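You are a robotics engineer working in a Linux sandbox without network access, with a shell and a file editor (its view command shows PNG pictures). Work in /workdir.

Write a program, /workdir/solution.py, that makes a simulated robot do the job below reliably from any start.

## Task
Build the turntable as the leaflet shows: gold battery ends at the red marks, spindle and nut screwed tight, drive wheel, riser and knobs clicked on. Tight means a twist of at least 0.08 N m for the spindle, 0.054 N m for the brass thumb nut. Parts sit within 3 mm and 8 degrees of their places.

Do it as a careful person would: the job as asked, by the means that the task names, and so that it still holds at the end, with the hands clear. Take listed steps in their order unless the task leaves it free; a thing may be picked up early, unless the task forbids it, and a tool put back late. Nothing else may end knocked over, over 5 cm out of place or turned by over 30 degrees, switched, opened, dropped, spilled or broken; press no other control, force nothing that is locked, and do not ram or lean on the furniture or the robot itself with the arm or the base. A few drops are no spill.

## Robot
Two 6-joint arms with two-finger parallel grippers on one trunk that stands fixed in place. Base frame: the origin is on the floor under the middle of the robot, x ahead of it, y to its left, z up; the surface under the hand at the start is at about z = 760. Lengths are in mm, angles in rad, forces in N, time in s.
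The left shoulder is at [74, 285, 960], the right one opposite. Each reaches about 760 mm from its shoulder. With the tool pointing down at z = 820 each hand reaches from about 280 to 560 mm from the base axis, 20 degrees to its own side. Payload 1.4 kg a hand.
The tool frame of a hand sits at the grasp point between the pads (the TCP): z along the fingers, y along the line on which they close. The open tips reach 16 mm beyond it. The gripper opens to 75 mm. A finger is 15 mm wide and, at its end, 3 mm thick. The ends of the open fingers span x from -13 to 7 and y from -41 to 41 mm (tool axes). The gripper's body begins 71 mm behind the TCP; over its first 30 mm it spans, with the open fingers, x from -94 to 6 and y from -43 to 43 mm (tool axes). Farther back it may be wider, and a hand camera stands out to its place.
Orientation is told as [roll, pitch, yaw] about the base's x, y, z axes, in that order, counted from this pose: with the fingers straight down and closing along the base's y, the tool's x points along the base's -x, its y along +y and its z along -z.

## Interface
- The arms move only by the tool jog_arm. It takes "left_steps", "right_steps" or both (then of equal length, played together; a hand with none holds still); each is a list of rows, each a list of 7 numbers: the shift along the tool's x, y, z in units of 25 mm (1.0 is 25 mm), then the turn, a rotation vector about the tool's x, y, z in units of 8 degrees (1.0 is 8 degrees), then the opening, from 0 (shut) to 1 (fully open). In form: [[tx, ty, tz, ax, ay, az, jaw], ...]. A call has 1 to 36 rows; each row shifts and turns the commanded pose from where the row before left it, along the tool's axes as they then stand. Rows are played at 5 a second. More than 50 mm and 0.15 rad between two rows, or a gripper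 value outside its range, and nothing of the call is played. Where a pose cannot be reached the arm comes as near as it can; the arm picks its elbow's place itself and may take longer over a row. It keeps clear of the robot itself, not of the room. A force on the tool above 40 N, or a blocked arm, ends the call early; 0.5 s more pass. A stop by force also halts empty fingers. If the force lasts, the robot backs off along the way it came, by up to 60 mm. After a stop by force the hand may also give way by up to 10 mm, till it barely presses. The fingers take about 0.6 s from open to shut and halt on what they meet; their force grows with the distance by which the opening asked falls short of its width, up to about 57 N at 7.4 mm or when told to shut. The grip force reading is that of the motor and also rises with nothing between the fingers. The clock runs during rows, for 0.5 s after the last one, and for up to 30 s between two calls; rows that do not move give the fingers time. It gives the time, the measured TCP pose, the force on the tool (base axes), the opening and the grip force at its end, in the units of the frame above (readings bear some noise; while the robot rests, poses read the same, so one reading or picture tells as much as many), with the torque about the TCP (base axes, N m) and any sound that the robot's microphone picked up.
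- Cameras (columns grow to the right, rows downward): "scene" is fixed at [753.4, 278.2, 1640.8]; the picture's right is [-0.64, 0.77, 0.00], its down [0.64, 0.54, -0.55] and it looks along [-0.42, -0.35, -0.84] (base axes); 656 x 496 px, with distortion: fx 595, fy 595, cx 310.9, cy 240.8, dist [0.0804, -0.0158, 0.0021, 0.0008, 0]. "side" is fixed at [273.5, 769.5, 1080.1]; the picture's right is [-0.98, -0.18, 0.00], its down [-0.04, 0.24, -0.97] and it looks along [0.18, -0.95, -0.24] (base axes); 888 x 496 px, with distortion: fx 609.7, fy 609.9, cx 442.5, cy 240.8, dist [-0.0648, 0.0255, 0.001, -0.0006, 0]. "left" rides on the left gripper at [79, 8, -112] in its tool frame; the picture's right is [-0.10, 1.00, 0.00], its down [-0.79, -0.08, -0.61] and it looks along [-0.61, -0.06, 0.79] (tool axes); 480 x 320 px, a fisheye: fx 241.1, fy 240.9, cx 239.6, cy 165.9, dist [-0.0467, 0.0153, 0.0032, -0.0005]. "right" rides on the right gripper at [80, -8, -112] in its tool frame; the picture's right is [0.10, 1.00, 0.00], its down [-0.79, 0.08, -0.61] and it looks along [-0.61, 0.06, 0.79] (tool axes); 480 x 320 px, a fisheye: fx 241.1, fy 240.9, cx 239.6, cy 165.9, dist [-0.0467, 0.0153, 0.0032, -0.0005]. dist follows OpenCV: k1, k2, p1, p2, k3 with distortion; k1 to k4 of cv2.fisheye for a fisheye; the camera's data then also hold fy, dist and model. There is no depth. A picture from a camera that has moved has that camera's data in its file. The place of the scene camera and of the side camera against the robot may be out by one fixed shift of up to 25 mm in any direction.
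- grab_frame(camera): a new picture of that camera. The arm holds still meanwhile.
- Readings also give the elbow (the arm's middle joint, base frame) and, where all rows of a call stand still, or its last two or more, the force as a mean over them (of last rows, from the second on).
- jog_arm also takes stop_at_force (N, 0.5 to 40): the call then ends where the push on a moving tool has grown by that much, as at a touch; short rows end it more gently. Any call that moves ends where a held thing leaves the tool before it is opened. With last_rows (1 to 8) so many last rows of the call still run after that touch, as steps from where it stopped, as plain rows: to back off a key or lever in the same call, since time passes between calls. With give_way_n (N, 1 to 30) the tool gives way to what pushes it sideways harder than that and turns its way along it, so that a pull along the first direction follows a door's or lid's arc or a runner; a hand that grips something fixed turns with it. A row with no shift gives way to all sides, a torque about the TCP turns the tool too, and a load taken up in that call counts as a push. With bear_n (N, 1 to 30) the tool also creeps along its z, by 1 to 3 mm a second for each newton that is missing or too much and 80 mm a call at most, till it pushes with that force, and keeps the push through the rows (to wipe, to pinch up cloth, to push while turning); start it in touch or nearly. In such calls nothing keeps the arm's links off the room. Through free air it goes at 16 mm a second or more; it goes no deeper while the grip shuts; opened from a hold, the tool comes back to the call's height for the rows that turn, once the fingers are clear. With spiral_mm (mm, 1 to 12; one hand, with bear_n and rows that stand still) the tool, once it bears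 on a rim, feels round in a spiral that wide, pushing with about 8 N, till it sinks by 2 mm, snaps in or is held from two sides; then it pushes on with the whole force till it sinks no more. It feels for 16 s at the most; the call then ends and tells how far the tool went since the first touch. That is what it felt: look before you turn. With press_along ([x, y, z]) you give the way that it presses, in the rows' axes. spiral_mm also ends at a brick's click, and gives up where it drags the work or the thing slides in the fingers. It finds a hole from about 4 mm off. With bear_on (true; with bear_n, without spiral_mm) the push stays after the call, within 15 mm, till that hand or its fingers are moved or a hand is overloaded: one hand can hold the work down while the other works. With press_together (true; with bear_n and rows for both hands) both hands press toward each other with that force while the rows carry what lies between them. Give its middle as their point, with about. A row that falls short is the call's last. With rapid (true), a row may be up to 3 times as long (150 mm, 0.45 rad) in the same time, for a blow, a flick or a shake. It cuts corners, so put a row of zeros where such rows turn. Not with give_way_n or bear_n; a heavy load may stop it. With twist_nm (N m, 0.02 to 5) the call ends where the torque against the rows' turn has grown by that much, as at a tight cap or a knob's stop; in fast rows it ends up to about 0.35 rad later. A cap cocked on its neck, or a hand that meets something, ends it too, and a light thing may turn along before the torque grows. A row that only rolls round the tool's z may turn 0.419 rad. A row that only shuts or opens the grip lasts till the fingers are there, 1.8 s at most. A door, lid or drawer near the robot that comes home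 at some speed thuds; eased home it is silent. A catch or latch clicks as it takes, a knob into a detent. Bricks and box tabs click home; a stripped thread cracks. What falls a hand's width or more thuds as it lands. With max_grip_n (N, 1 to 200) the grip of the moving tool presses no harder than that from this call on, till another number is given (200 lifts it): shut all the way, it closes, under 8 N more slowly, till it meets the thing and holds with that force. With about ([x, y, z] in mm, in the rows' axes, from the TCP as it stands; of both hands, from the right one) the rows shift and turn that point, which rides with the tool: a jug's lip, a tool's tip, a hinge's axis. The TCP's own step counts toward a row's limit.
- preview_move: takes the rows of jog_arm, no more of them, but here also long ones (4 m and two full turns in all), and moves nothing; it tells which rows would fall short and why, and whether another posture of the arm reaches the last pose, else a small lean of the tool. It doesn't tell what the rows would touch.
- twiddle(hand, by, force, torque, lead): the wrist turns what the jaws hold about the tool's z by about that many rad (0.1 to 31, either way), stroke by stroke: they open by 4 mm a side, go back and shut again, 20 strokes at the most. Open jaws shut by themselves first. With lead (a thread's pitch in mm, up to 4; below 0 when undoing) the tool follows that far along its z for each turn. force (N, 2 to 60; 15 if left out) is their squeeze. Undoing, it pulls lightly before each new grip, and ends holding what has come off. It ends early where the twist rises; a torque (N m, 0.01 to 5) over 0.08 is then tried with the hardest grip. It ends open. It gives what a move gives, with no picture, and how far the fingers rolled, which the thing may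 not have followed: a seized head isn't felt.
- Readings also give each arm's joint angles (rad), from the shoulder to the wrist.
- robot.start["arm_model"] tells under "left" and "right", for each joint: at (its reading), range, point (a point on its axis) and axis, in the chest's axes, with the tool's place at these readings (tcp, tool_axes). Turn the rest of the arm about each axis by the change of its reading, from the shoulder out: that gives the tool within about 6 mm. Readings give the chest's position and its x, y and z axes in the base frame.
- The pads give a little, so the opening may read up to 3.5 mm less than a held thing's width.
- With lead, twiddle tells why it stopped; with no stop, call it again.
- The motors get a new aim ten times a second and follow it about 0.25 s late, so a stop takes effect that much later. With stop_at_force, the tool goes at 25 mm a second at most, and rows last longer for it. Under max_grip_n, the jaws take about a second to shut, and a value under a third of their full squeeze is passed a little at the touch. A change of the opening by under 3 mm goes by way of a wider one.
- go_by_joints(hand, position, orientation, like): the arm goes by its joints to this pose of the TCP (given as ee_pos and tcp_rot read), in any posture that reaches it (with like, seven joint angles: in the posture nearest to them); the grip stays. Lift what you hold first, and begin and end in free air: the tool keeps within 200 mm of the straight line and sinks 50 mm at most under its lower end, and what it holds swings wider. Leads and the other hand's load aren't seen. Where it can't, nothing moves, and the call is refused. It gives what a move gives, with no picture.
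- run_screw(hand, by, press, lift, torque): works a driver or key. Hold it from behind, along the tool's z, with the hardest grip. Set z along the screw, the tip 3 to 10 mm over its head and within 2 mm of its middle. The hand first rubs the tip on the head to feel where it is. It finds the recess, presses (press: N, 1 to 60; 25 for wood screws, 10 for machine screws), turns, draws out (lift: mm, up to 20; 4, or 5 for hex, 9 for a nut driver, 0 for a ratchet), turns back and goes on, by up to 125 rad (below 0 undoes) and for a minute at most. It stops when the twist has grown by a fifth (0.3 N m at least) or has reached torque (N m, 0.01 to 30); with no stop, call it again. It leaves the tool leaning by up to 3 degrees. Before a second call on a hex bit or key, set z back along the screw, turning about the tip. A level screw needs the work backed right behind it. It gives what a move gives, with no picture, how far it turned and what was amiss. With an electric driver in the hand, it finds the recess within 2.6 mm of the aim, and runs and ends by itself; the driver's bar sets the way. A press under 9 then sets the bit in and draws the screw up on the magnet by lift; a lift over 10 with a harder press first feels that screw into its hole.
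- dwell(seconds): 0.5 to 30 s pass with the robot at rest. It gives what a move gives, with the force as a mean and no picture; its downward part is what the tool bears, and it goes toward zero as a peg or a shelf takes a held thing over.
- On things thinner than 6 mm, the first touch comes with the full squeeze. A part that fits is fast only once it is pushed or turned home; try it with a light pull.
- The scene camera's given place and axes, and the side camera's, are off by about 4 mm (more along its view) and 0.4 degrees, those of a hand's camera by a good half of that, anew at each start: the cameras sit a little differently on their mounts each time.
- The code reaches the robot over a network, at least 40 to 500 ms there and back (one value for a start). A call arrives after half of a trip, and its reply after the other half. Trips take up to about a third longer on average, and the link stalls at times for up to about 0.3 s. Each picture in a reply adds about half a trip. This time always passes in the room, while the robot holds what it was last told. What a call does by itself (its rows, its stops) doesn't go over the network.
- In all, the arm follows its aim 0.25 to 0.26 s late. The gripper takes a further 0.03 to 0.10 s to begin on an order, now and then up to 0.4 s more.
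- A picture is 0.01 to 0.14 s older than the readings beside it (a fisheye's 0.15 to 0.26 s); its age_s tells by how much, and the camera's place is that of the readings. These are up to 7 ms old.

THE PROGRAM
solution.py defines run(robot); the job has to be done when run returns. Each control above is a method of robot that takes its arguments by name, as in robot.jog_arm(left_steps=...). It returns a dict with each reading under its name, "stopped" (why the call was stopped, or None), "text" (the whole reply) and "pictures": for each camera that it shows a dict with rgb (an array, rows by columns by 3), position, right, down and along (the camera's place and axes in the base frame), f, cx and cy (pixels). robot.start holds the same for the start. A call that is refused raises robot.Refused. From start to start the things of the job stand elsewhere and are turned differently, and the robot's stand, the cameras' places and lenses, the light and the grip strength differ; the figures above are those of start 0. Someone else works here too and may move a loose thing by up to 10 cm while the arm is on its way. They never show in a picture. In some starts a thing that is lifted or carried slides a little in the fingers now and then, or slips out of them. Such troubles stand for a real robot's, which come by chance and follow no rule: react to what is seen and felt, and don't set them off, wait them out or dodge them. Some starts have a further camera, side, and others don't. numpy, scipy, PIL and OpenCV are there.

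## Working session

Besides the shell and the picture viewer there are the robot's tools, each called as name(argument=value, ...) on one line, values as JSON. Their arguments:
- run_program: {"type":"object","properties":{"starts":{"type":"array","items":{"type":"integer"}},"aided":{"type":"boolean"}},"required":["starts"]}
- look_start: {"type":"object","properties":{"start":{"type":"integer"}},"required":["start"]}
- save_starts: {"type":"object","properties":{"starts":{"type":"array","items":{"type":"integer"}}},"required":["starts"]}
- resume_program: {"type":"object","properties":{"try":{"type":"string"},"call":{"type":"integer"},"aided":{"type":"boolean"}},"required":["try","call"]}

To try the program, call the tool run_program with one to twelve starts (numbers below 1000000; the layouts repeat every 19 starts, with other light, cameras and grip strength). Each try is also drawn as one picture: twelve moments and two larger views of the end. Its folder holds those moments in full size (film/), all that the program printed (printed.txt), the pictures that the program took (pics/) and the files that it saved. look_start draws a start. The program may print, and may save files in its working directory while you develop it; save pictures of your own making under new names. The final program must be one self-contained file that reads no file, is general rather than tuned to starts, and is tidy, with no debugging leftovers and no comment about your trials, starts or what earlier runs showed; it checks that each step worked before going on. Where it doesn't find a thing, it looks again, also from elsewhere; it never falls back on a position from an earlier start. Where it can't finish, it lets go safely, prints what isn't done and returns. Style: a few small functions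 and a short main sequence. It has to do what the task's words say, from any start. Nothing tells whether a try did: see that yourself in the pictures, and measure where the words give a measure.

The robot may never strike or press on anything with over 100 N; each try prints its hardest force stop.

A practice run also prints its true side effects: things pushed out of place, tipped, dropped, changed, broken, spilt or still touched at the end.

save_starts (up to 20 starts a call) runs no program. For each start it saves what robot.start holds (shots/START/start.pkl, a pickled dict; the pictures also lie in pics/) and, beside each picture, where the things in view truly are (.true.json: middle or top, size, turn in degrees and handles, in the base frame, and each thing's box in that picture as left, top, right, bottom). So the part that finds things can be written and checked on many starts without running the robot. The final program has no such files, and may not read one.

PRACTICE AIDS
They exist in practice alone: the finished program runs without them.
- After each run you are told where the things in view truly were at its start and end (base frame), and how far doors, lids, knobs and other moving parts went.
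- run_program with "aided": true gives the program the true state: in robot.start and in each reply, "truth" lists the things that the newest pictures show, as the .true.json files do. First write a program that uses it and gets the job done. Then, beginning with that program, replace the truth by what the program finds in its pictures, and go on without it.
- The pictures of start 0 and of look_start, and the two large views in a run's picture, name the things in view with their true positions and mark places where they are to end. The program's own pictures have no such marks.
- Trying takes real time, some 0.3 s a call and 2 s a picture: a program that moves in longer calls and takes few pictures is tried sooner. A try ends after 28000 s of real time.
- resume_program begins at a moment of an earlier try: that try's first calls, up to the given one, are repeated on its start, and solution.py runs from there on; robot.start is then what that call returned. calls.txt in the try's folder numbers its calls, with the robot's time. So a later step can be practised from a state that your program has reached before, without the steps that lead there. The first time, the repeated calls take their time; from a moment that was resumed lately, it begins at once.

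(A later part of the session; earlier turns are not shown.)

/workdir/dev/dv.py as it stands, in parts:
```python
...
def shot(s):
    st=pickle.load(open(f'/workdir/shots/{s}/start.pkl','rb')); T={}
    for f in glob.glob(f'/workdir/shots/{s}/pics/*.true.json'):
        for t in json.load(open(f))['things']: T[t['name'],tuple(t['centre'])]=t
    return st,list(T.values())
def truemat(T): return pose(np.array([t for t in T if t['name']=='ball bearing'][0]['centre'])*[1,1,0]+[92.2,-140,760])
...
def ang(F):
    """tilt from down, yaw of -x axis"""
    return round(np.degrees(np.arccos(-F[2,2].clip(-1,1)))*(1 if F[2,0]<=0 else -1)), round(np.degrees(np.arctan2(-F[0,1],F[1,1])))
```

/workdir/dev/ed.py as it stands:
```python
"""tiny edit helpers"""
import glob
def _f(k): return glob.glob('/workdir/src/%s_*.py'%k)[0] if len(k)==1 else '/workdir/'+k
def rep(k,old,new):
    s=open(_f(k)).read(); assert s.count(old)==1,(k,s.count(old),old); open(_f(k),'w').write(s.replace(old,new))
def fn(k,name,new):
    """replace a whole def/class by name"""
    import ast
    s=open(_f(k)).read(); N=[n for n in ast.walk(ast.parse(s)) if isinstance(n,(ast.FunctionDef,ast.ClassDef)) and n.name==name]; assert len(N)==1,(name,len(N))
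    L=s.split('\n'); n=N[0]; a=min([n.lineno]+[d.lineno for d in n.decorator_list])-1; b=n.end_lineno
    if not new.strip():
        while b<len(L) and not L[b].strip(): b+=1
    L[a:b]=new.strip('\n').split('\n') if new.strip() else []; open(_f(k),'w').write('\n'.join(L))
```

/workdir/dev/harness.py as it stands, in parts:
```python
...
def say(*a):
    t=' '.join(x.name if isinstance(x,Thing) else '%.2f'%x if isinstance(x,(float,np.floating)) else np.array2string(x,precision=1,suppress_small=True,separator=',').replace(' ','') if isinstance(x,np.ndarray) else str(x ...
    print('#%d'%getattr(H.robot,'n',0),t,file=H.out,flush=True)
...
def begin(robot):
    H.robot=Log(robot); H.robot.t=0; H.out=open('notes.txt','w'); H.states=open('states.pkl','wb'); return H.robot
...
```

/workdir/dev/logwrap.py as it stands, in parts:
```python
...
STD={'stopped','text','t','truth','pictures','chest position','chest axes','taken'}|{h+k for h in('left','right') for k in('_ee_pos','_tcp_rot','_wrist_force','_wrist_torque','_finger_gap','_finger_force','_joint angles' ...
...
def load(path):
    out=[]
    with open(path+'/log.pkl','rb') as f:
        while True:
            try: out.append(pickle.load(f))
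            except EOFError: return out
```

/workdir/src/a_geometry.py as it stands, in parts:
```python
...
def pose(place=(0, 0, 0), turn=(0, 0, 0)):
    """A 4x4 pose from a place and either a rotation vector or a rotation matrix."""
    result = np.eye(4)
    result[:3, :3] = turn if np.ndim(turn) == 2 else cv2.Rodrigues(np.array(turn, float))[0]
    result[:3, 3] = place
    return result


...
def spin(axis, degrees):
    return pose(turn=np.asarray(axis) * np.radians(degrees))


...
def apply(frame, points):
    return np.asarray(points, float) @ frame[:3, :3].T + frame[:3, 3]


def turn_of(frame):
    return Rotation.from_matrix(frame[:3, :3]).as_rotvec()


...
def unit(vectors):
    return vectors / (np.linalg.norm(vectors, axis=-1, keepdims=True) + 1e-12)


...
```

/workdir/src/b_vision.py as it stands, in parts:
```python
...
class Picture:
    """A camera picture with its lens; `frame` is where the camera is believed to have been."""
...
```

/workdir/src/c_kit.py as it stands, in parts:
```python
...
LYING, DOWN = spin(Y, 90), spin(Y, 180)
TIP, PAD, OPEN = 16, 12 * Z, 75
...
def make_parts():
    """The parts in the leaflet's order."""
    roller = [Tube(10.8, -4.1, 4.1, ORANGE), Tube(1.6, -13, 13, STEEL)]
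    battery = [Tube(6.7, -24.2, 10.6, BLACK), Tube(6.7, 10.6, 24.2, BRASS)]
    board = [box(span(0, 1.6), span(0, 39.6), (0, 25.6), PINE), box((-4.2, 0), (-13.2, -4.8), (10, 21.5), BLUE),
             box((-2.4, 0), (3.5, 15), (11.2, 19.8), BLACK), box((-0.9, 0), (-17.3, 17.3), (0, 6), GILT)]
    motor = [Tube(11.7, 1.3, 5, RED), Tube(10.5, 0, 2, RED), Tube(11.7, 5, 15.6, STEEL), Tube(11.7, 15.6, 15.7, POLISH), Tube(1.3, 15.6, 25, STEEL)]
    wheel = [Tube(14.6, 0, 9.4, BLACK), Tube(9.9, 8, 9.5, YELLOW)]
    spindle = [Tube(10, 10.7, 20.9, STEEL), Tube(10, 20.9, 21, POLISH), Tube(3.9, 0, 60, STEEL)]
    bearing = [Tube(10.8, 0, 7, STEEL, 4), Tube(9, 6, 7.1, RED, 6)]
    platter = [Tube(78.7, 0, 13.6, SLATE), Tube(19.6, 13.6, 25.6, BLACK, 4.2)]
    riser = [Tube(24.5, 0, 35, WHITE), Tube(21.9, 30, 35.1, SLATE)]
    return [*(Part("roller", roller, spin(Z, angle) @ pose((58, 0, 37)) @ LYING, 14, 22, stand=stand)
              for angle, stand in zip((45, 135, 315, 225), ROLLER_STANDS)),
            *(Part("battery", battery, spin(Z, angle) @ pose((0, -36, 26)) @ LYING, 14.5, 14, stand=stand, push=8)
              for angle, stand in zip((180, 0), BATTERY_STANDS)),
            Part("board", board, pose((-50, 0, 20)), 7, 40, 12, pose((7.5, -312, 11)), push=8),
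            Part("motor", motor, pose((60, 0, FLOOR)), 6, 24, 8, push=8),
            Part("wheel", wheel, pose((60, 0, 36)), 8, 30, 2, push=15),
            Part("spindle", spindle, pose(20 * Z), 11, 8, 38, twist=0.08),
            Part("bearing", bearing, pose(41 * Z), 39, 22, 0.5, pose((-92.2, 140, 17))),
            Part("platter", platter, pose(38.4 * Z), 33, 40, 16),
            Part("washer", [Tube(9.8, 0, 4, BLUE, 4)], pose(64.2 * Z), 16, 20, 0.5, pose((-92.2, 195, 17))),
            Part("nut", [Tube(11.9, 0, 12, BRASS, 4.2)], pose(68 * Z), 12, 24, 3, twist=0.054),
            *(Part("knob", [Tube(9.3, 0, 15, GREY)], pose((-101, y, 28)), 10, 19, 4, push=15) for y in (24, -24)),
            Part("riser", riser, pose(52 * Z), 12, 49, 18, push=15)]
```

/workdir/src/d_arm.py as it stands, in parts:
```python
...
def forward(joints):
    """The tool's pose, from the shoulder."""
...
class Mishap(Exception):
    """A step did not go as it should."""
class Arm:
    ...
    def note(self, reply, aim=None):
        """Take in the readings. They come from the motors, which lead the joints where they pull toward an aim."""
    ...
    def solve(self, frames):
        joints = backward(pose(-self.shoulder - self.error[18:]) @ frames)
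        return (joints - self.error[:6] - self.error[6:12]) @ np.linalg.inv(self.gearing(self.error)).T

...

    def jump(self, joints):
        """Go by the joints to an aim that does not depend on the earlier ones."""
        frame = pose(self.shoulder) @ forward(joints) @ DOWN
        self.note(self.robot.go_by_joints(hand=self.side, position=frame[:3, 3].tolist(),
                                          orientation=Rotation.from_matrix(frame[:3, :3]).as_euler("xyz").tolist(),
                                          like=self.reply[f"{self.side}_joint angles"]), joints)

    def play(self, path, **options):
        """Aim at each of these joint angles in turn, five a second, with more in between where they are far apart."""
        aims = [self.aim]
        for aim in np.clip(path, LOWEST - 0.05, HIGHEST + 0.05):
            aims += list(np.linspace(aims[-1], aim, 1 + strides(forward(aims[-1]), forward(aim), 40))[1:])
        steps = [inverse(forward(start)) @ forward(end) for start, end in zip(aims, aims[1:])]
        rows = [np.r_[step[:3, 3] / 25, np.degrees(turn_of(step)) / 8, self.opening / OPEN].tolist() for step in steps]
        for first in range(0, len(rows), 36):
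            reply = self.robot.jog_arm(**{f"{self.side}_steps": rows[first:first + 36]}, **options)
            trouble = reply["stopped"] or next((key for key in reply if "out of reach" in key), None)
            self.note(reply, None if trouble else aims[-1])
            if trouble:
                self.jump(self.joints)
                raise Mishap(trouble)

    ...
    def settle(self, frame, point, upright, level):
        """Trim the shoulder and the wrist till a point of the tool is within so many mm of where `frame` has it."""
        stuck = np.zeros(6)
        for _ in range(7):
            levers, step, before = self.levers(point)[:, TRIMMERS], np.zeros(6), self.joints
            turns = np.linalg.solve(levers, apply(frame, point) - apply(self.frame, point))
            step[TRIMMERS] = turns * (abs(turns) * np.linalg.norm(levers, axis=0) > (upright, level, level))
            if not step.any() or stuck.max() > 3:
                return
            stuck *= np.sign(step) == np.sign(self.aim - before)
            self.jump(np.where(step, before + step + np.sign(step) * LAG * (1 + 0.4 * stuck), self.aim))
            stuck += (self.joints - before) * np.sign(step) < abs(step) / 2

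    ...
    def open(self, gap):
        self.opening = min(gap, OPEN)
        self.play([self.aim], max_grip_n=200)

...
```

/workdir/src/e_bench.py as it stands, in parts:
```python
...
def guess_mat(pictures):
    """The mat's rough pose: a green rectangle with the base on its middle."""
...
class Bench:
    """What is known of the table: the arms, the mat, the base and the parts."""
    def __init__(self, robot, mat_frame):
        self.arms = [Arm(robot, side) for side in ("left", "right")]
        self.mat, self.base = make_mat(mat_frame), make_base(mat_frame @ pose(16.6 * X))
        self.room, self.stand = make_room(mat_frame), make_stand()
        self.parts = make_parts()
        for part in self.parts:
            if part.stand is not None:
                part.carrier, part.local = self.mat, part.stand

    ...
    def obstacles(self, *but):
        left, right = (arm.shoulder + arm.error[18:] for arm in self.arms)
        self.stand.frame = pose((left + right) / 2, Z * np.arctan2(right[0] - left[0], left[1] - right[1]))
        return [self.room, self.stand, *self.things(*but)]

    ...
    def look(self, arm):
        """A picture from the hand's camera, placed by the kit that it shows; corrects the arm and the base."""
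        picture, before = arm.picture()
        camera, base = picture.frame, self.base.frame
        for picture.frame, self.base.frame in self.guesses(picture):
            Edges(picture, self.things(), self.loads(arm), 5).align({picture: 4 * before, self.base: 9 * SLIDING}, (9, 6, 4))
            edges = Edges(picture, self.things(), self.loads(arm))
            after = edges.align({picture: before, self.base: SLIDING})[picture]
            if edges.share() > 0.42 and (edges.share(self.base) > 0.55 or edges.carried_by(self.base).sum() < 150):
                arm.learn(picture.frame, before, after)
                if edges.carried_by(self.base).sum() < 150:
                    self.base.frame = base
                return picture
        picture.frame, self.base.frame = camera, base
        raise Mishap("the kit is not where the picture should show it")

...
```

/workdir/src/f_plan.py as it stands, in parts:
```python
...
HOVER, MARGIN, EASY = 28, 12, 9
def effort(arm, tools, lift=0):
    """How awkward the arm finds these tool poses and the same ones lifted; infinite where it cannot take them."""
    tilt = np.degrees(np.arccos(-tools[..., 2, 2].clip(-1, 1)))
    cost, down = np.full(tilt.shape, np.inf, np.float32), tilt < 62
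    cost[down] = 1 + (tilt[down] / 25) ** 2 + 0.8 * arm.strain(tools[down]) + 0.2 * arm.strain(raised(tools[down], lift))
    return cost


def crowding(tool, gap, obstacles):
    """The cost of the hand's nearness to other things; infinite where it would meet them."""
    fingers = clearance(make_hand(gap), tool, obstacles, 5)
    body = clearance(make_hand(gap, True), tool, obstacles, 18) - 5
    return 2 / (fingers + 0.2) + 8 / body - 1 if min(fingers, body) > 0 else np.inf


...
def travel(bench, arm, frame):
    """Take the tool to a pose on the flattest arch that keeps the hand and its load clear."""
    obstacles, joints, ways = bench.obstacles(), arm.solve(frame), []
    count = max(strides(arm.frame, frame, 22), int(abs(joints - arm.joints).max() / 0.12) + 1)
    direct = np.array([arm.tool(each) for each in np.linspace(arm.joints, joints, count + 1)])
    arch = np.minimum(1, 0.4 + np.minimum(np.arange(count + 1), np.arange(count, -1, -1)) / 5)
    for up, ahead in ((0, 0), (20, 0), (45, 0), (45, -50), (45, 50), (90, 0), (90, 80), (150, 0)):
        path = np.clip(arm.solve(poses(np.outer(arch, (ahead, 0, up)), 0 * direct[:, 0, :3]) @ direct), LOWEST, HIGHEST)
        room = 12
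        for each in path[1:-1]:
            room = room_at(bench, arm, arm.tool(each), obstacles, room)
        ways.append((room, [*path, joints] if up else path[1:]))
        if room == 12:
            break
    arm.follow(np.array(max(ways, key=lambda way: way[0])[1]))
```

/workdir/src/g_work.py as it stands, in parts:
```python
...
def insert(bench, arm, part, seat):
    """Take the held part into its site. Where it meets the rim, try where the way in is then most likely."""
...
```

```bash
cd /workdir; cat dev/dv.py dev/logwrap.py dev/ov.py dev/shares.py dev/t21.py tile.py; ls runs shots/0 shots/0/pics; cat shots/7/pics/000_scene.true.json | head -c 3000
```

```text
"""dev helpers"""
import sys; sys.path[:0]=['/workdir/src','/workdir/dev']
import pickle,json,glob,time
from c_kit import *
from model0 import overlay,sheet
from logwrap import load
np.set_printoptions(precision=2,suppress=True,linewidth=190)
NAMES={'roller':'roller','battery':'battery','circuit board':'board','motor':'motor','ball bearing':'bearing','turntable platter':'platter','spacer washer':'washer','drive wheel':'wheel','spindle':'spindle','brass thumb nut':'nut','display riser':'riser','control knob':'knob'}
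def shot(s):
    st=pickle.load(open(f'/workdir/shots/{s}/start.pkl','rb')); T={}
    for f in glob.glob(f'/workdir/shots/{s}/pics/*.true.json'):
        for t in json.load(open(f))['things']: T[t['name'],tuple(t['centre'])]=t
    return st,list(T.values())
def truemat(T): return pose(np.array([t for t in T if t['name']=='ball bearing'][0]['centre'])*[1,1,0]+[92.2,-140,760])
def from_truth(B,T,M=None):
    """place loose parts from truth (dev)"""
    M=truemat(T) if M is None else M; knobs=[p for p in B.parts if p.name=='knob']
    for t in T:
        n=NAMES[t['name']]; p=[p for p in B.parts if p.name==n][0]
        if p.stand is not None: continue
        c=np.array(t['centre'])-M[:3,3]
        if n=='spindle' and t['foot_top_z'][0]==771: p.carrier,p.local=B.mat,SPINDLE_STAND; continue
        p.attitude=np.eye(4) if t['tilt']<30 else spin(Z,t['yaw'])@p.attitudes()[1]
        p.frame=B.resting(p,p.attitude,c[None])[0]
def ang(F):
    """tilt from down, yaw of -x axis"""
    return round(np.degrees(np.arccos(-F[2,2].clip(-1,1)))*(1 if F[2,0]<=0 else -1)), round(np.degrees(np.arctan2(-F[0,1],F[1,1])))
import pickle, time, numpy as np
STD={'stopped','text','t','truth','pictures','chest position','chest axes','taken'}|{h+k for h in('left','right') for k in('_ee_pos','_tcp_rot','_wrist_force','_wrist_torque','_finger_gap','_finger_force','_joint angles','_elbow','_mean force'," joints allow a turn about the tool's z of")}
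class Log:
    def __init__(s,robot,verbose=True):
        s._r=robot; s.start=robot.start; s.Refused=robot.Refused; s.n=0; s.verbose=verbose
        s.f=open('log.pkl','wb'); pickle.dump(('start',{},robot.start),s.f); s.f.flush()
    def __getattr__(s,name):
        fn=getattr(s._r,name)
        def call(**k):
            s.n+=1
            r=fn(**k)
            pickle.dump((name,k,r),s.f); s.f.flush()
            ex={a:b for a,b in r.items() if a not in STD}
            if s.verbose and (ex or r['stopped']): print('   #%d %s'%(s.n,name),r['stopped'],ex)
            return r
        return call
def load(path):
    out=[]
    with open(path+'/log.pkl','rb') as f:
        while True:
            try: out.append(pickle.load(f))
            except EOFError: return out
"""ov.py run scale half cols n... : overlays (half=0: whole picture)"""
from harness import *
sc,half,cols=map(int,sys.argv[2:5]); ims=[]; R=Replay(sys.argv[1])
for n in sys.argv[5:]:
    if 'start' in n: R=Replay(n); continue
    raw=n.endswith('r'); n=int(n.rstrip('r')); a,p=R.at(n); B=R.B; c=apply(a.frame,PAD)
    for k,t in R.after(n):
        try: (B.spot if k=='spot' else B.spot_in_hand)(p,t)
        except Mishap: pass
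        if t.local is not None: c=apply(t.frame,t.points.mean(0))
    u=np.clip(p.pixels(c).round().astype(int),half,(480-half,320-half))
    ims.append(tag(overlay(p,B.things()[:1] if raw else B.things()+B.loads(a),sc,(u[0]-half,u[1]-half,u[0]+half,u[1]+half) if half else None,B.things()),n))
sheet(ims,cols)
import sys,re,glob,collections
D=collections.defaultdict(list)
for f in sorted(sum((glob.glob('/workdir/runs/%s*/notes.txt'%a) for a in sys.argv[1:]),[])):
    name=None; last=None
    for l in open(f):
        w=l.split()
        if len(w)<3: continue
        if w[1]=='PLAN': name=w[2]; D[name].append('|'+f.split('start')[1].split('/')[0]+':')
        if w[1]=='spot' or (w[1]=='inhand' and last!='inhand'): D[name].append(w[1][0]+w[2][1:4].replace('.00','1')+(w[0] if float(w[2])<.55 else ''))
        if w[1] in('spot','inhand'): last=w[1]
for k,v in D.items(): print(k,*v)
from dv import *
from g_work import *
import f_plan
class R: pass
oc=f_plan.cheapest_route; C=[]
def cr(*a):
    r=oc(*a); C.append(r[0]); return r
f_plan.cheapest_route=cr
for s in map(int,sys.argv[1:]):
    st,T=shot(s); r=R(); r.start=st; B=Bench(r,truemat(T)); from_truth(B,T); out=[]; t0=time.time()
    for p in B.parts:
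        if p.local is None: continue
        o=p.name[:4]
        for leg in range(3):
            try: arm,hold,tg,seat=plan_leg(B,p)
            except Mishap: o+=' FAIL'; break
            o+=' %s%.0f(%d/%d>%d/%d)'%(arm.side[0].upper(),C[-1],*ang(p.frame@hold),*ang(tg.frame@seat@hold))
            if tg is B.base: break
            p.carrier,p.local=None,tg.frame@seat
        p.carrier,p.local=B.base,p.site; out.append(o)
    print(s,'%.1fs'%(time.time()-t0),'; '.join(out))
#!/usr/bin/env python3
"""tile.py out cols scale img[:x0,y0,x1,y1] ..."""
import sys
from PIL import Image, ImageDraw
out,cols,sc=sys.argv[1],int(sys.argv[2]),float(sys.argv[3])
ims=[]
for a in sys.argv[4:]:
    f,*c=a.split(':'); im=Image.open(f).convert('RGB')
    if c: im=im.crop(tuple(int(v) for v in c[0].split(',')))
    im=im.resize((int(im.width*sc),int(im.height*sc)),Image.BICUBIC)
    ImageDraw.Draw(im).text((2,2),f.split('/')[-1],fill=(255,255,0)); ims.append(im)
w=max(i.width for i in ims);h=max(i.height for i in ims)
W=Image.new('RGB',(w*cols,h*((len(ims)+cols-1)//cols)))
for j,im in enumerate(ims): W.paste(im,(w*(j%cols),h*(j//cols)))
W.save(out)
runs:
002_start0
003_start0
004_start0
005_start12
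006_start12
006_start2
007_start0
007_start5
007_start9
008_start0
008_start12
009_start0
009_start12
009_start2
010_start0
011_start0
012_start0
012_start12
012_start2
013_start0
014_start0
015_start12

shots/0:
pics
start.pkl

shots/0/pics:
000_left.json
000_left.png
000_left.true.json
000_right.json
000_right.png
000_right.true.json
000_scene.json
000_scene.png
000_scene.true.json
000_side.json
000_side.png
000_side.true.json
{"time_s": 0.0, "things": [{"name": "roller", "centre": [482.0, 8.0, 783.0], "size": [22.0, 22.0, 26.0], "yaw": -90.0, "tilt": 90, "foot_top_z": [769.0, 796.0], "box": [245, 364, 263, 380]}, {"name": "roller", "centre": [482.0, -48.0, 783.0], "size": [22.0, 22.0, 26.0], "yaw": -90.0, "tilt": 90, "foot_top_z": [769.0, 796.0], "box": [206, 384, 224, 402]}, {"name": "roller", "centre": [482.0, -104.0, 783.0], "size": [22.0, 22.0, 26.0], "yaw": -90.0, "tilt": 90, "foot_top_z": [769.0, 796.0], "box": [164, 404, 184, 423]}, {"name": "roller", "centre": [482.0, -160.0, 783.0], "size": [22.0, 22.0, 26.0], "yaw": -90.0, "tilt": 90, "foot_top_z": [769.0, 796.0], "box": [120, 427, 140, 446]}, {"name": "battery", "centre": [328.0, 9.0, 779.0], "size": [14.0, 14.0, 50.0], "yaw": -90.0, "tilt": 90, "foot_top_z": [771.0, 787.0], "box": [196, 279, 218, 308]}, {"name": "battery", "centre": [328.0, -43.0, 779.0], "size": [14.0, 14.0, 50.0], "yaw": -90.0, "tilt": 90, "foot_top_z": [771.0, 787.0], "box": [162, 293, 185, 324]}, {"name": "circuit board", "centre": [406.0, -162.0, 784.0], "size": [40.0, 5.0, 26.0], "yaw": -90.0, "tilt": 0, "foot_top_z": [771.0, 797.0], "box": [91, 376, 126, 400]}, {"name": "motor", "centre": [327.0, -146.0, 781.0], "size": [24.0, 24.0, 25.0], "yaw": 89.0, "tilt": 0, "foot_top_z": [769.0, 794.0], "box": [93, 331, 113, 351]}, {"name": "ball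 bearing", "centre": [308.0, 290.0, 780.0], "size": [22.0, 22.0, 7.0], "yaw": -90.0, "tilt": 0, "foot_top_z": [777.0, 784.0], "box": [350, 210, 363, 223]}, {"name": "turntable platter", "centre": [430.0, 360.0, 782.0], "size": [158.0, 158.0, 26.0], "yaw": -90.0, "tilt": 0, "foot_top_z": [769.0, 795.0], "box": [386, 211, 488, 291]}, {"name": "spacer washer", "centre": [308.0, 345.0, 779.0], "size": [20.0, 20.0, 4.0], "yaw": -90.0, "tilt": 0, "foot_top_z": [777.0, 781.0], "box": [377, 200, 390, 210]}, {"name": "drive wheel", "centre": [410.0, -21.0, 774.0], "size": [30.0, 30.0, 10.0], "yaw": -170.0, "tilt": 0, "foot_top_z": [769.0, 779.0], "box": [201, 335, 223, 357]}, {"name": "spindle", "centre": [434.0, -57.0, 777.0], "size": [19.0, 22.0, 60.0], "yaw": 142.0, "tilt": 99, "foot_top_z": [759.0, 796.0], "box": [171, 360, 218, 376]}, {"name": "brass thumb nut", "centre": [258.0, 211.0, 766.0], "size": [24.0, 24.0, 12.0], "yaw": -19.0, "tilt": 0, "foot_top_z": [760.0, 772.0], "box": [293, 213, 308, 228]}, {"name": "display riser", "centre": [224.0, 410.0, 777.0], "size": [49.0, 49.0, 35.0], "yaw": -71.0, "tilt": 0, "foot_top_z": [760.0, 795.0], "box": [372, 149, 400, 181]}, {"name": "control knob", "centre": [371.0, -90.0, 776.0], "size": [19.0, 19.0, 15.0], "yaw": -1.0, "tilt": 0, "foot_top_z": [769.0, 784.0], "box": [146, 338, 161, 355]}]}
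```

View /workdir/start0/pics/000_scene.png

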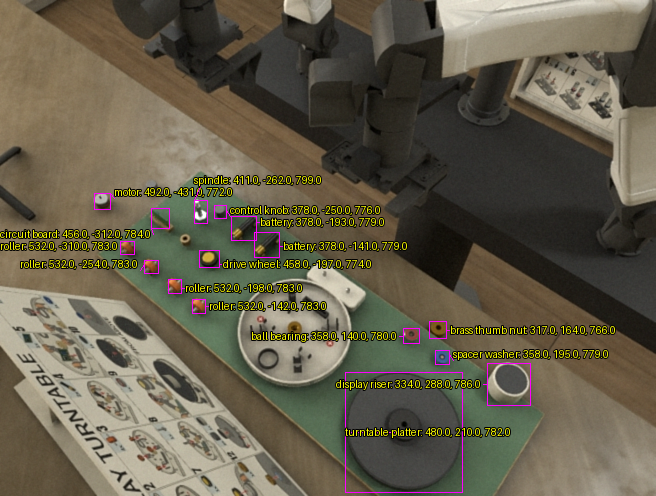

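```bash
cd /workdir; cat > /tmp/e.py <<'EOF'
import sys; sys.path.insert(0,'/workdir/dev')
from ed import *
rep('c','pose(41 * Z), 39, 22','pose(41.5 * Z), 38.5, 22')
rep('c','pose(38.4 * Z), 33, 40','pose(39 * Z), 30, 40')
rep('c','pose(64.2 * Z), 16, 20','pose(65 * Z), 15, 20')
rep('c','pose(68 * Z), 12, 24','pose(70 * Z), 10, 24')
rep('c','pose((-101, y, 28)), 10, 19','pose((-101, y, 30)), 8, 19')
rep('c','pose(52 * Z), 12, 49','pose(53 * Z), 12, 49')
rep('c','pose((-50, 0, 20)), 7','pose((-50.5, 0, 20)), 7')
fn('d','jump','''
    def jump(self, joints):
        """Go by the joints, where the robot can, to an aim that does not depend on the earlier ones."""
        frame = pose(self.shoulder) @ forward(joints) @ DOWN
        try:
            self.note(self.robot.go_by_joints(hand=self.side, position=frame[:3, 3].tolist(),
                                              orientation=Rotation.from_matrix(frame[:3, :3]).as_euler("xyz").tolist(),
                                              like=self.reply[f"{self.side}_joint angles"]), joints)
        except self.robot.Refused:
            self.play([joints])
''')
rep('d','''            if trouble:
                self.jump(self.joints)
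                raise Mishap(trouble)''','''            if trouble:
                raise Mishap(trouble)''')
rep('f','''    """Take the tool to a pose on the flattest arch that keeps the hand and its load clear."""
''','''    """Take the tool to a pose on the flattest arch that keeps the hand and its load clear."""
''')
open('/workdir/src/f_plan.py','a').write('''

def make_way(bench, arm=None):
    """Send every other arm home."""
    for other in bench.arms:
        if other is not arm and abs(other.joints - other.home).max() > 0.1:
            travel(bench, other, other.tool(other.home))


def peer(bench, point, distance=120):
    """Take a picture of a point with the arm that sees it most easily, from elsewhere than the last ones."""
    aims = np.array([spin(Z, yaw) @ spin(Y, 180 - tilt) for yaw in range(-120, 121, 15) for tilt in range(-30, 41, 10)])
    tools, views = pose(point) @ aims @ pose(-distance * Z), []
    for arm in bench.arms:
        for tool, cost in zip(tools, effort(arm, tools)):
            if cost < 2 * EASY:
                eye = apply(tool, arm.mount[:3, 3])
                cost += 20 * (1 - unit(eye - point)[2]) + crowding(tool, OPEN, bench.obstacles())
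                cost += sum(4 * np.exp(-np.sum((eye - seen.frame[:3, 3]) ** 2) / 80 ** 2) for seen in bench.album[-3:])
                views.append((cost, arm, tool))
    cost, arm, tool = min(views, key=lambda view: view[0], default=(np.inf, None, None))
    if np.isinf(cost):
        raise Mishap("no camera can be taken there")
    make_way(bench, arm)
    arm.opening = OPEN
    travel(bench, arm, tool)
    return bench.look(arm)
''')
rep('e','''        self.parts = make_parts()
''','''        self.parts, self.album = make_parts(), []
''')
rep('e','''                    self.base.frame = base
                return picture''','''                    self.base.frame = base
                self.album = [*self.album[-15:], picture]
                return picture''')
EOF
python3 /tmp/e.py; grep -n "trouble" -A3 src/d_arm.py | head -20; grep -rn "commanded pose is now\|!" runs/012_start12/notes.txt | head -20; python3 - <<'EOF'
import sys; sys.path.insert(0,'/workdir/dev')
from logwrap import *
import collections,glob
C=collections.Counter()
for r in glob.glob('/workdir/runs/01[2-5]*'):
    for n,k,x in load(r):
        if x.get('stopped'): C['S:'+x['stopped'][:200]]+=1
        for a,b in x.items():
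            if a not in STD and n!='start': C[a[:150]+' = '+str(b)[:150]]+=1
for k,v in C.items(): print(v,k)
EOF
```

```text
182:            trouble = reply["stopped"] or next((key for key in reply if "out of reach" in key), None)
183:            self.note(reply, None if trouble else aims[-1])
184:            if trouble:
185:                raise Mishap(trouble)
186-
187-    def follow(self, path, force=0, **options):
188-        """Take the joints along a path, each aimed ahead by the lag that its friction causes, pushing down with a force."""
128:#164   ! jog_arm stopped in row 2 (left hand): the held thing left the tool; the commanded pose is now the measured one {'stopped in row 2 (left hand)': 'the held thing left the tool; the commanded pose is now the measured one'}
238:#350   ! jog_arm None {'heard': 'snap'}
297:#410   ! jog_arm stopped in row 29 (left hand): the torque grew by the amount asked; the commanded pose is now the measured one {'stopped in row 29 (left hand)': 'the torque grew by the amount asked; the commanded pose is now the measured one'}
564:#713   ! jog_arm stopped in row 3 (left hand): the torque grew by the amount asked; the commanded pose is now the measured one {'stopped in row 3 (left hand)': 'the torque grew by the amount asked; the commanded pose is now the measured one'}
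625:#780   ! jog_arm stopped in row 22 (left hand): the torque grew by the amount asked; the commanded pose is now the measured one {'stopped in row 22 (left hand)': 'the torque grew by the amount asked; the commanded pose is now the measured one'}
636:#792   ! jog_arm stopped in row 5 (left hand): the torque grew by the amount asked; the commanded pose is now the measured one {'stopped in row 5 (left hand)': 'the torque grew by the amount asked; the commanded pose is now the measured one'}
766:#940   ! jog_arm None {'left hand out of reach, approached as far as the arm can': "row 15 (row 15: the arm would meet the robot's body; short by 12.0 mm and 0.017 rad)"}
788:#971   ! jog_arm None {'heard': 'snap'}
8 heard = snap
2 S:stopped in row 3 (left hand): the torque grew by the amount asked; the commanded pose is now the measured one
2 stopped in row 3 (left hand) = the torque grew by the amount asked; the commanded pose is now the measured one
1 S:stopped in row 27 (left hand): the torque grew by the amount asked; the commanded pose is now the measured one
1 stopped in row 27 (left hand) = the torque grew by the amount asked; the commanded pose is now the measured one
1 S:stopped in row 9 (left hand): the torque grew by the amount asked; the commanded pose is now the measured one
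1 stopped in row 9 (left hand) = the torque grew by the amount asked; the commanded pose is now the measured one
2 S:stopped in row 15 (left hand): the held thing left the tool; the commanded pose is now the measured one
2 stopped in row 15 (left hand) = the held thing left the tool; the commanded pose is now the measured one
1 S:stopped in row 14 (left hand): the held thing left the tool; the commanded pose is now the measured one
1 stopped in row 14 (left hand) = the held thing left the tool; the commanded pose is now the measured one
1 S:stopped in row 2 (left hand): the held thing left the tool; the commanded pose is now the measured one
1 stopped in row 2 (left hand) = the held thing left the tool; the commanded pose is now the measured one
1 S:stopped in row 29 (left hand): the torque grew by the amount asked; the commanded pose is now the measured one
1 stopped in row 29 (left hand) = the torque grew by the amount asked; the commanded pose is now the measured one
1 S:stopped in row 22 (left hand): the torque grew by the amount asked; the commanded pose is now the measured one
1 stopped in row 22 (left hand) = the torque grew by the amount asked; the commanded pose is now the measured one
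1 S:stopped in row 5 (left hand): the torque grew by the amount asked; the commanded pose is now the measured one
1 stopped in row 5 (left hand) = the torque grew by the amount asked; the commanded pose is now the measured one
1 left hand out of reach, approached as far as the arm can = row 15 (row 15: the arm would meet the robot's body; short by 12.0 mm and 0.017 rad)
1 S:stopped in row 4 (right hand): the torque grew by the amount asked; the commanded pose is now the measured one
1 stopped in row 4 (right hand) = the torque grew by the amount asked; the commanded pose is now the measured one
1 S:stopped in row 28 (right hand): the torque grew by the amount asked; the commanded pose is now the measured one
1 stopped in row 28 (right hand) = the torque grew by the amount asked; the commanded pose is now the measured one
1 S:stopped in row 4 (left hand): the torque grew by the amount asked; the commanded pose is now the measured one
1 stopped in row 4 (left hand) = the torque grew by the amount asked; the commanded pose is now the measured one
1 S:stopped in row 23 (left hand): the held thing left the tool; the commanded pose is now the measured one
1 stopped in row 23 (left hand) = the held thing left the tool; the commanded pose is now the measured one
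1 S:stopped in row 18 (left hand): the held thing left the tool; the commanded pose is now the measured one
1 stopped in row 18 (left hand) = the held thing left the tool; the commanded pose is now the measured one
1 S:stopped in row 13 (left hand): the held thing left the tool; the commanded pose is now the measured one
1 stopped in row 13 (left hand) = the held thing left the tool; the commanded pose is now the measured one
```

```bash
cd /workdir; cat > /tmp/e.py <<'EOF'
import sys; sys.path.insert(0,'/workdir/dev')
from ed import *
fn('d','jump','''
    def jump(self, joints):
        """Go by the joints to an aim that does not depend on the earlier ones; tells whether the robot could."""
        frame = pose(self.shoulder) @ forward(joints) @ DOWN
        try:
            self.note(self.robot.go_by_joints(hand=self.side, position=frame[:3, 3].tolist(),
                                              orientation=Rotation.from_matrix(frame[:3, :3]).as_euler("xyz").tolist(),
                                              like=self.reply[f"{self.side}_joint angles"]), joints)
        except self.robot.Refused:
            return False
        return True
''')
rep('d','''            if trouble:
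                raise Mishap(trouble)''','''            if trouble:
                self.jump(self.joints)
                raise Mishap(trouble)''')
rep('d','''            self.jump(np.where(step, before + step + np.sign(step) * LAG * (1 + 0.4 * stuck), self.aim))
''','''            aim = np.where(step, before + step + np.sign(step) * LAG * (1 + 0.4 * stuck), self.aim)
            if not self.jump(aim):
                self.play([aim])
''')
EOF
python3 /tmp/e.py; cat > solution.py <<'EOF'
import sys; sys.path.insert(0,'/workdir/dev')
from harness import *
def run(robot):
    robot=begin(robot)
    M=guess_mat([Picture(d) for d in robot.start['pictures'].values()]); say('mat',M[:3,3],np.degrees(turn_of(M)))
    B=Bench(robot,M)
    for a in B.arms: say('home',a.jump(a.home))
    for x,y in [(-40,y) for y in(0,130,260,390)]+[(-110,y) for y in(390,260,130,0)]+[(-40,y) for y in(-130,-260,-390)]+[(-110,y) for y in(-390,-260,-130)]:
        t=time.process_time()
        try: peer(B,apply(M,(x,y,10))); say('peer',x,y,[ (a.side[0],ang(a.frame)) for a in B.arms],time.process_time()-t,robot.t)
        except Mishap as m: say('FAIL',x,y,m); print('FAIL',x,y,m)
EOF
cat > dev/t40.py <<'EOF'
from harness import *
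import f_plan
class R: pass
for s in range(20):
    st,T=shot(s); r=R(); r.start=st
    M=guess_mat([Picture(d) for d in st['pictures'].values()]); print(s,M[:3,3]-truemat(T)[:3,3],np.degrees(turn_of(M))[2],list(st['pictures']))
    if s in(5,12,17):
        B=Bench(r,M); out=[]
        f_plan.travel=lambda B,a,t:out.append((a.side[0],*ang(t))); f_plan.make_way=lambda *a:0; B.look=lambda a:0; t=time.time()
        for y in(0,130,260,390,-130,-260,-390): peer(B,apply(M,(-60,y,10)))
        print(out,time.time()-t)
EOF
cd dev; python3 t40.py
```

```text
0 [-0.2 -2.   0. ] 0.0 ['scene', 'right', 'left', 'side']
1 [-22.2  -4.    0. ] 4.0 ['scene', 'right', 'left', 'side']
2 [-10.2 -18.    0. ] 0.0 ['scene', 'right', 'left', 'side']
3 [-10.2  -8.    0. ] 0.0 ['scene', 'right', 'left', 'side']
4 [1.8 6.  0. ] 0.0 ['scene', 'right', 'left', 'side']
5 [13.8 10.   0. ] 0.0 ['scene', 'right', 'left', 'side']
[('l', -30, 90), ('l', -20, 90), ('l', -20, 105), ('l', -10, 120), ('r', -20, -90), ('r', -20, -105), ('r', -20, -120)] 5.710064649581909
6 [-2.2 12.   0. ] 0.0 ['scene', 'right', 'left', 'side']
7 [-10.2  -8.    0. ] 0.0 ['scene', 'right', 'left', 'side']
8 [-6.2 -8.   0. ] -4.0 ['scene', 'right', 'left', 'side']
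9 [-4.2 -8.   0. ] 0.0 ['scene', 'right', 'left', 'side']
10 [-10.2   4.    0. ] 0.0 ['scene', 'right', 'left', 'side']
11 [  5.8 -18.    0. ] 0.0 ['scene', 'right', 'left', 'side']
12 [-2.2 -2.   0. ] 0.0 ['scene', 'right', 'left', 'side']
[('l', -10, 45), ('l', -10, -60), ('l', -10, -45), ('l', -10, -45), ('l', -10, 45), ('r', -10, -45), ('r', -10, 75)] 9.45806074142456
13 [ -8.2 -14.    0. ] 0.0 ['scene', 'right', 'left', 'side']
14 [-8.2 -2.   0. ] 0.0 ['scene', 'right', 'left', 'side']
15 [-16.2   4.    0. ] 0.0 ['scene', 'right', 'left', 'side']
16 [-6.2  0.   0. ] 0.0 ['scene', 'right', 'left', 'side']
17 [-10.2  -4.    0. ] 0.0 ['scene', 'right', 'left', 'side']
[('l', -10, -105), ('l', -10, -75), ('l', -10, -60), ('l', -10, -60), ('l', -10, 60), ('r', -10, -60), ('r', -10, 105)] 9.163094997406006
18 [-6.2  2.   0. ] 0.0 ['scene', 'right', 'left', 'side']
19 [-6.2 -2.   0. ] 0.0 ['scene', 'right', 'left', 'side']
```

```bash
cd /workdir; cat > /tmp/e.py <<'EOF'
import sys; sys.path.insert(0,'/workdir/dev')
from ed import *
fn('f','peer','''
def peer(bench, point, distance=120):
    """Take a picture of a point with the arm that sees it most easily, from above and from elsewhere than the last ones."""
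    aims = np.array([spin(Z, yaw) @ spin(Y, 180 - tilt) for yaw in range(-120, 121, 15) for tilt in range(-30, 41, 10)])
    tools, views = pose(point) @ aims @ pose(-distance * Z), []
    for arm in bench.arms:
        eyes = (tools @ arm.mount)[:, :3, 3]
        costs = effort(arm, tools) + 20 * (1 - unit(eyes - point)[:, 2]) + abs(arm.solve(tools) - arm.joints).max(1)
        costs += sum(4 * np.exp(-((eyes - seen.frame[:3, 3]) ** 2).sum(1) / 80 ** 2) for seen in bench.album[-3:])
        views += [(cost, arm, tool) for cost, tool in zip(costs, tools) if np.isfinite(cost)]
    for _, arm, tool in sorted(views, key=lambda view: view[0]):
        if crowding(tool, OPEN, bench.obstacles()) < 0.1:
            make_way(bench, arm)
            arm.opening = OPEN
            travel(bench, arm, tool)
            return bench.look(arm)
    raise Mishap("no camera can be taken there")
''')
EOF
python3 /tmp/e.py; cd dev; python3 t40.py | grep "^\["
```

```text
[('l', -30, 90), ('l', -20, 90), ('l', -20, 105), ('l', -10, 120), ('r', -20, -90), ('r', -20, -105), ('r', -20, -120)] 0.11904168128967285
[('l', -10, 45), ('l', -10, 0), ('l', -10, 0), ('l', -10, -30), ('l', -10, 30), ('r', -10, 120), ('r', -10, 0)] 0.13604092597961426
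[('l', -10, 45), ('l', -10, 75), ('l', -10, 120), ('l', -10, -45), ('l', -10, 45), ('r', -10, -45), ('r', -10, -60)] 0.1262218952178955
```

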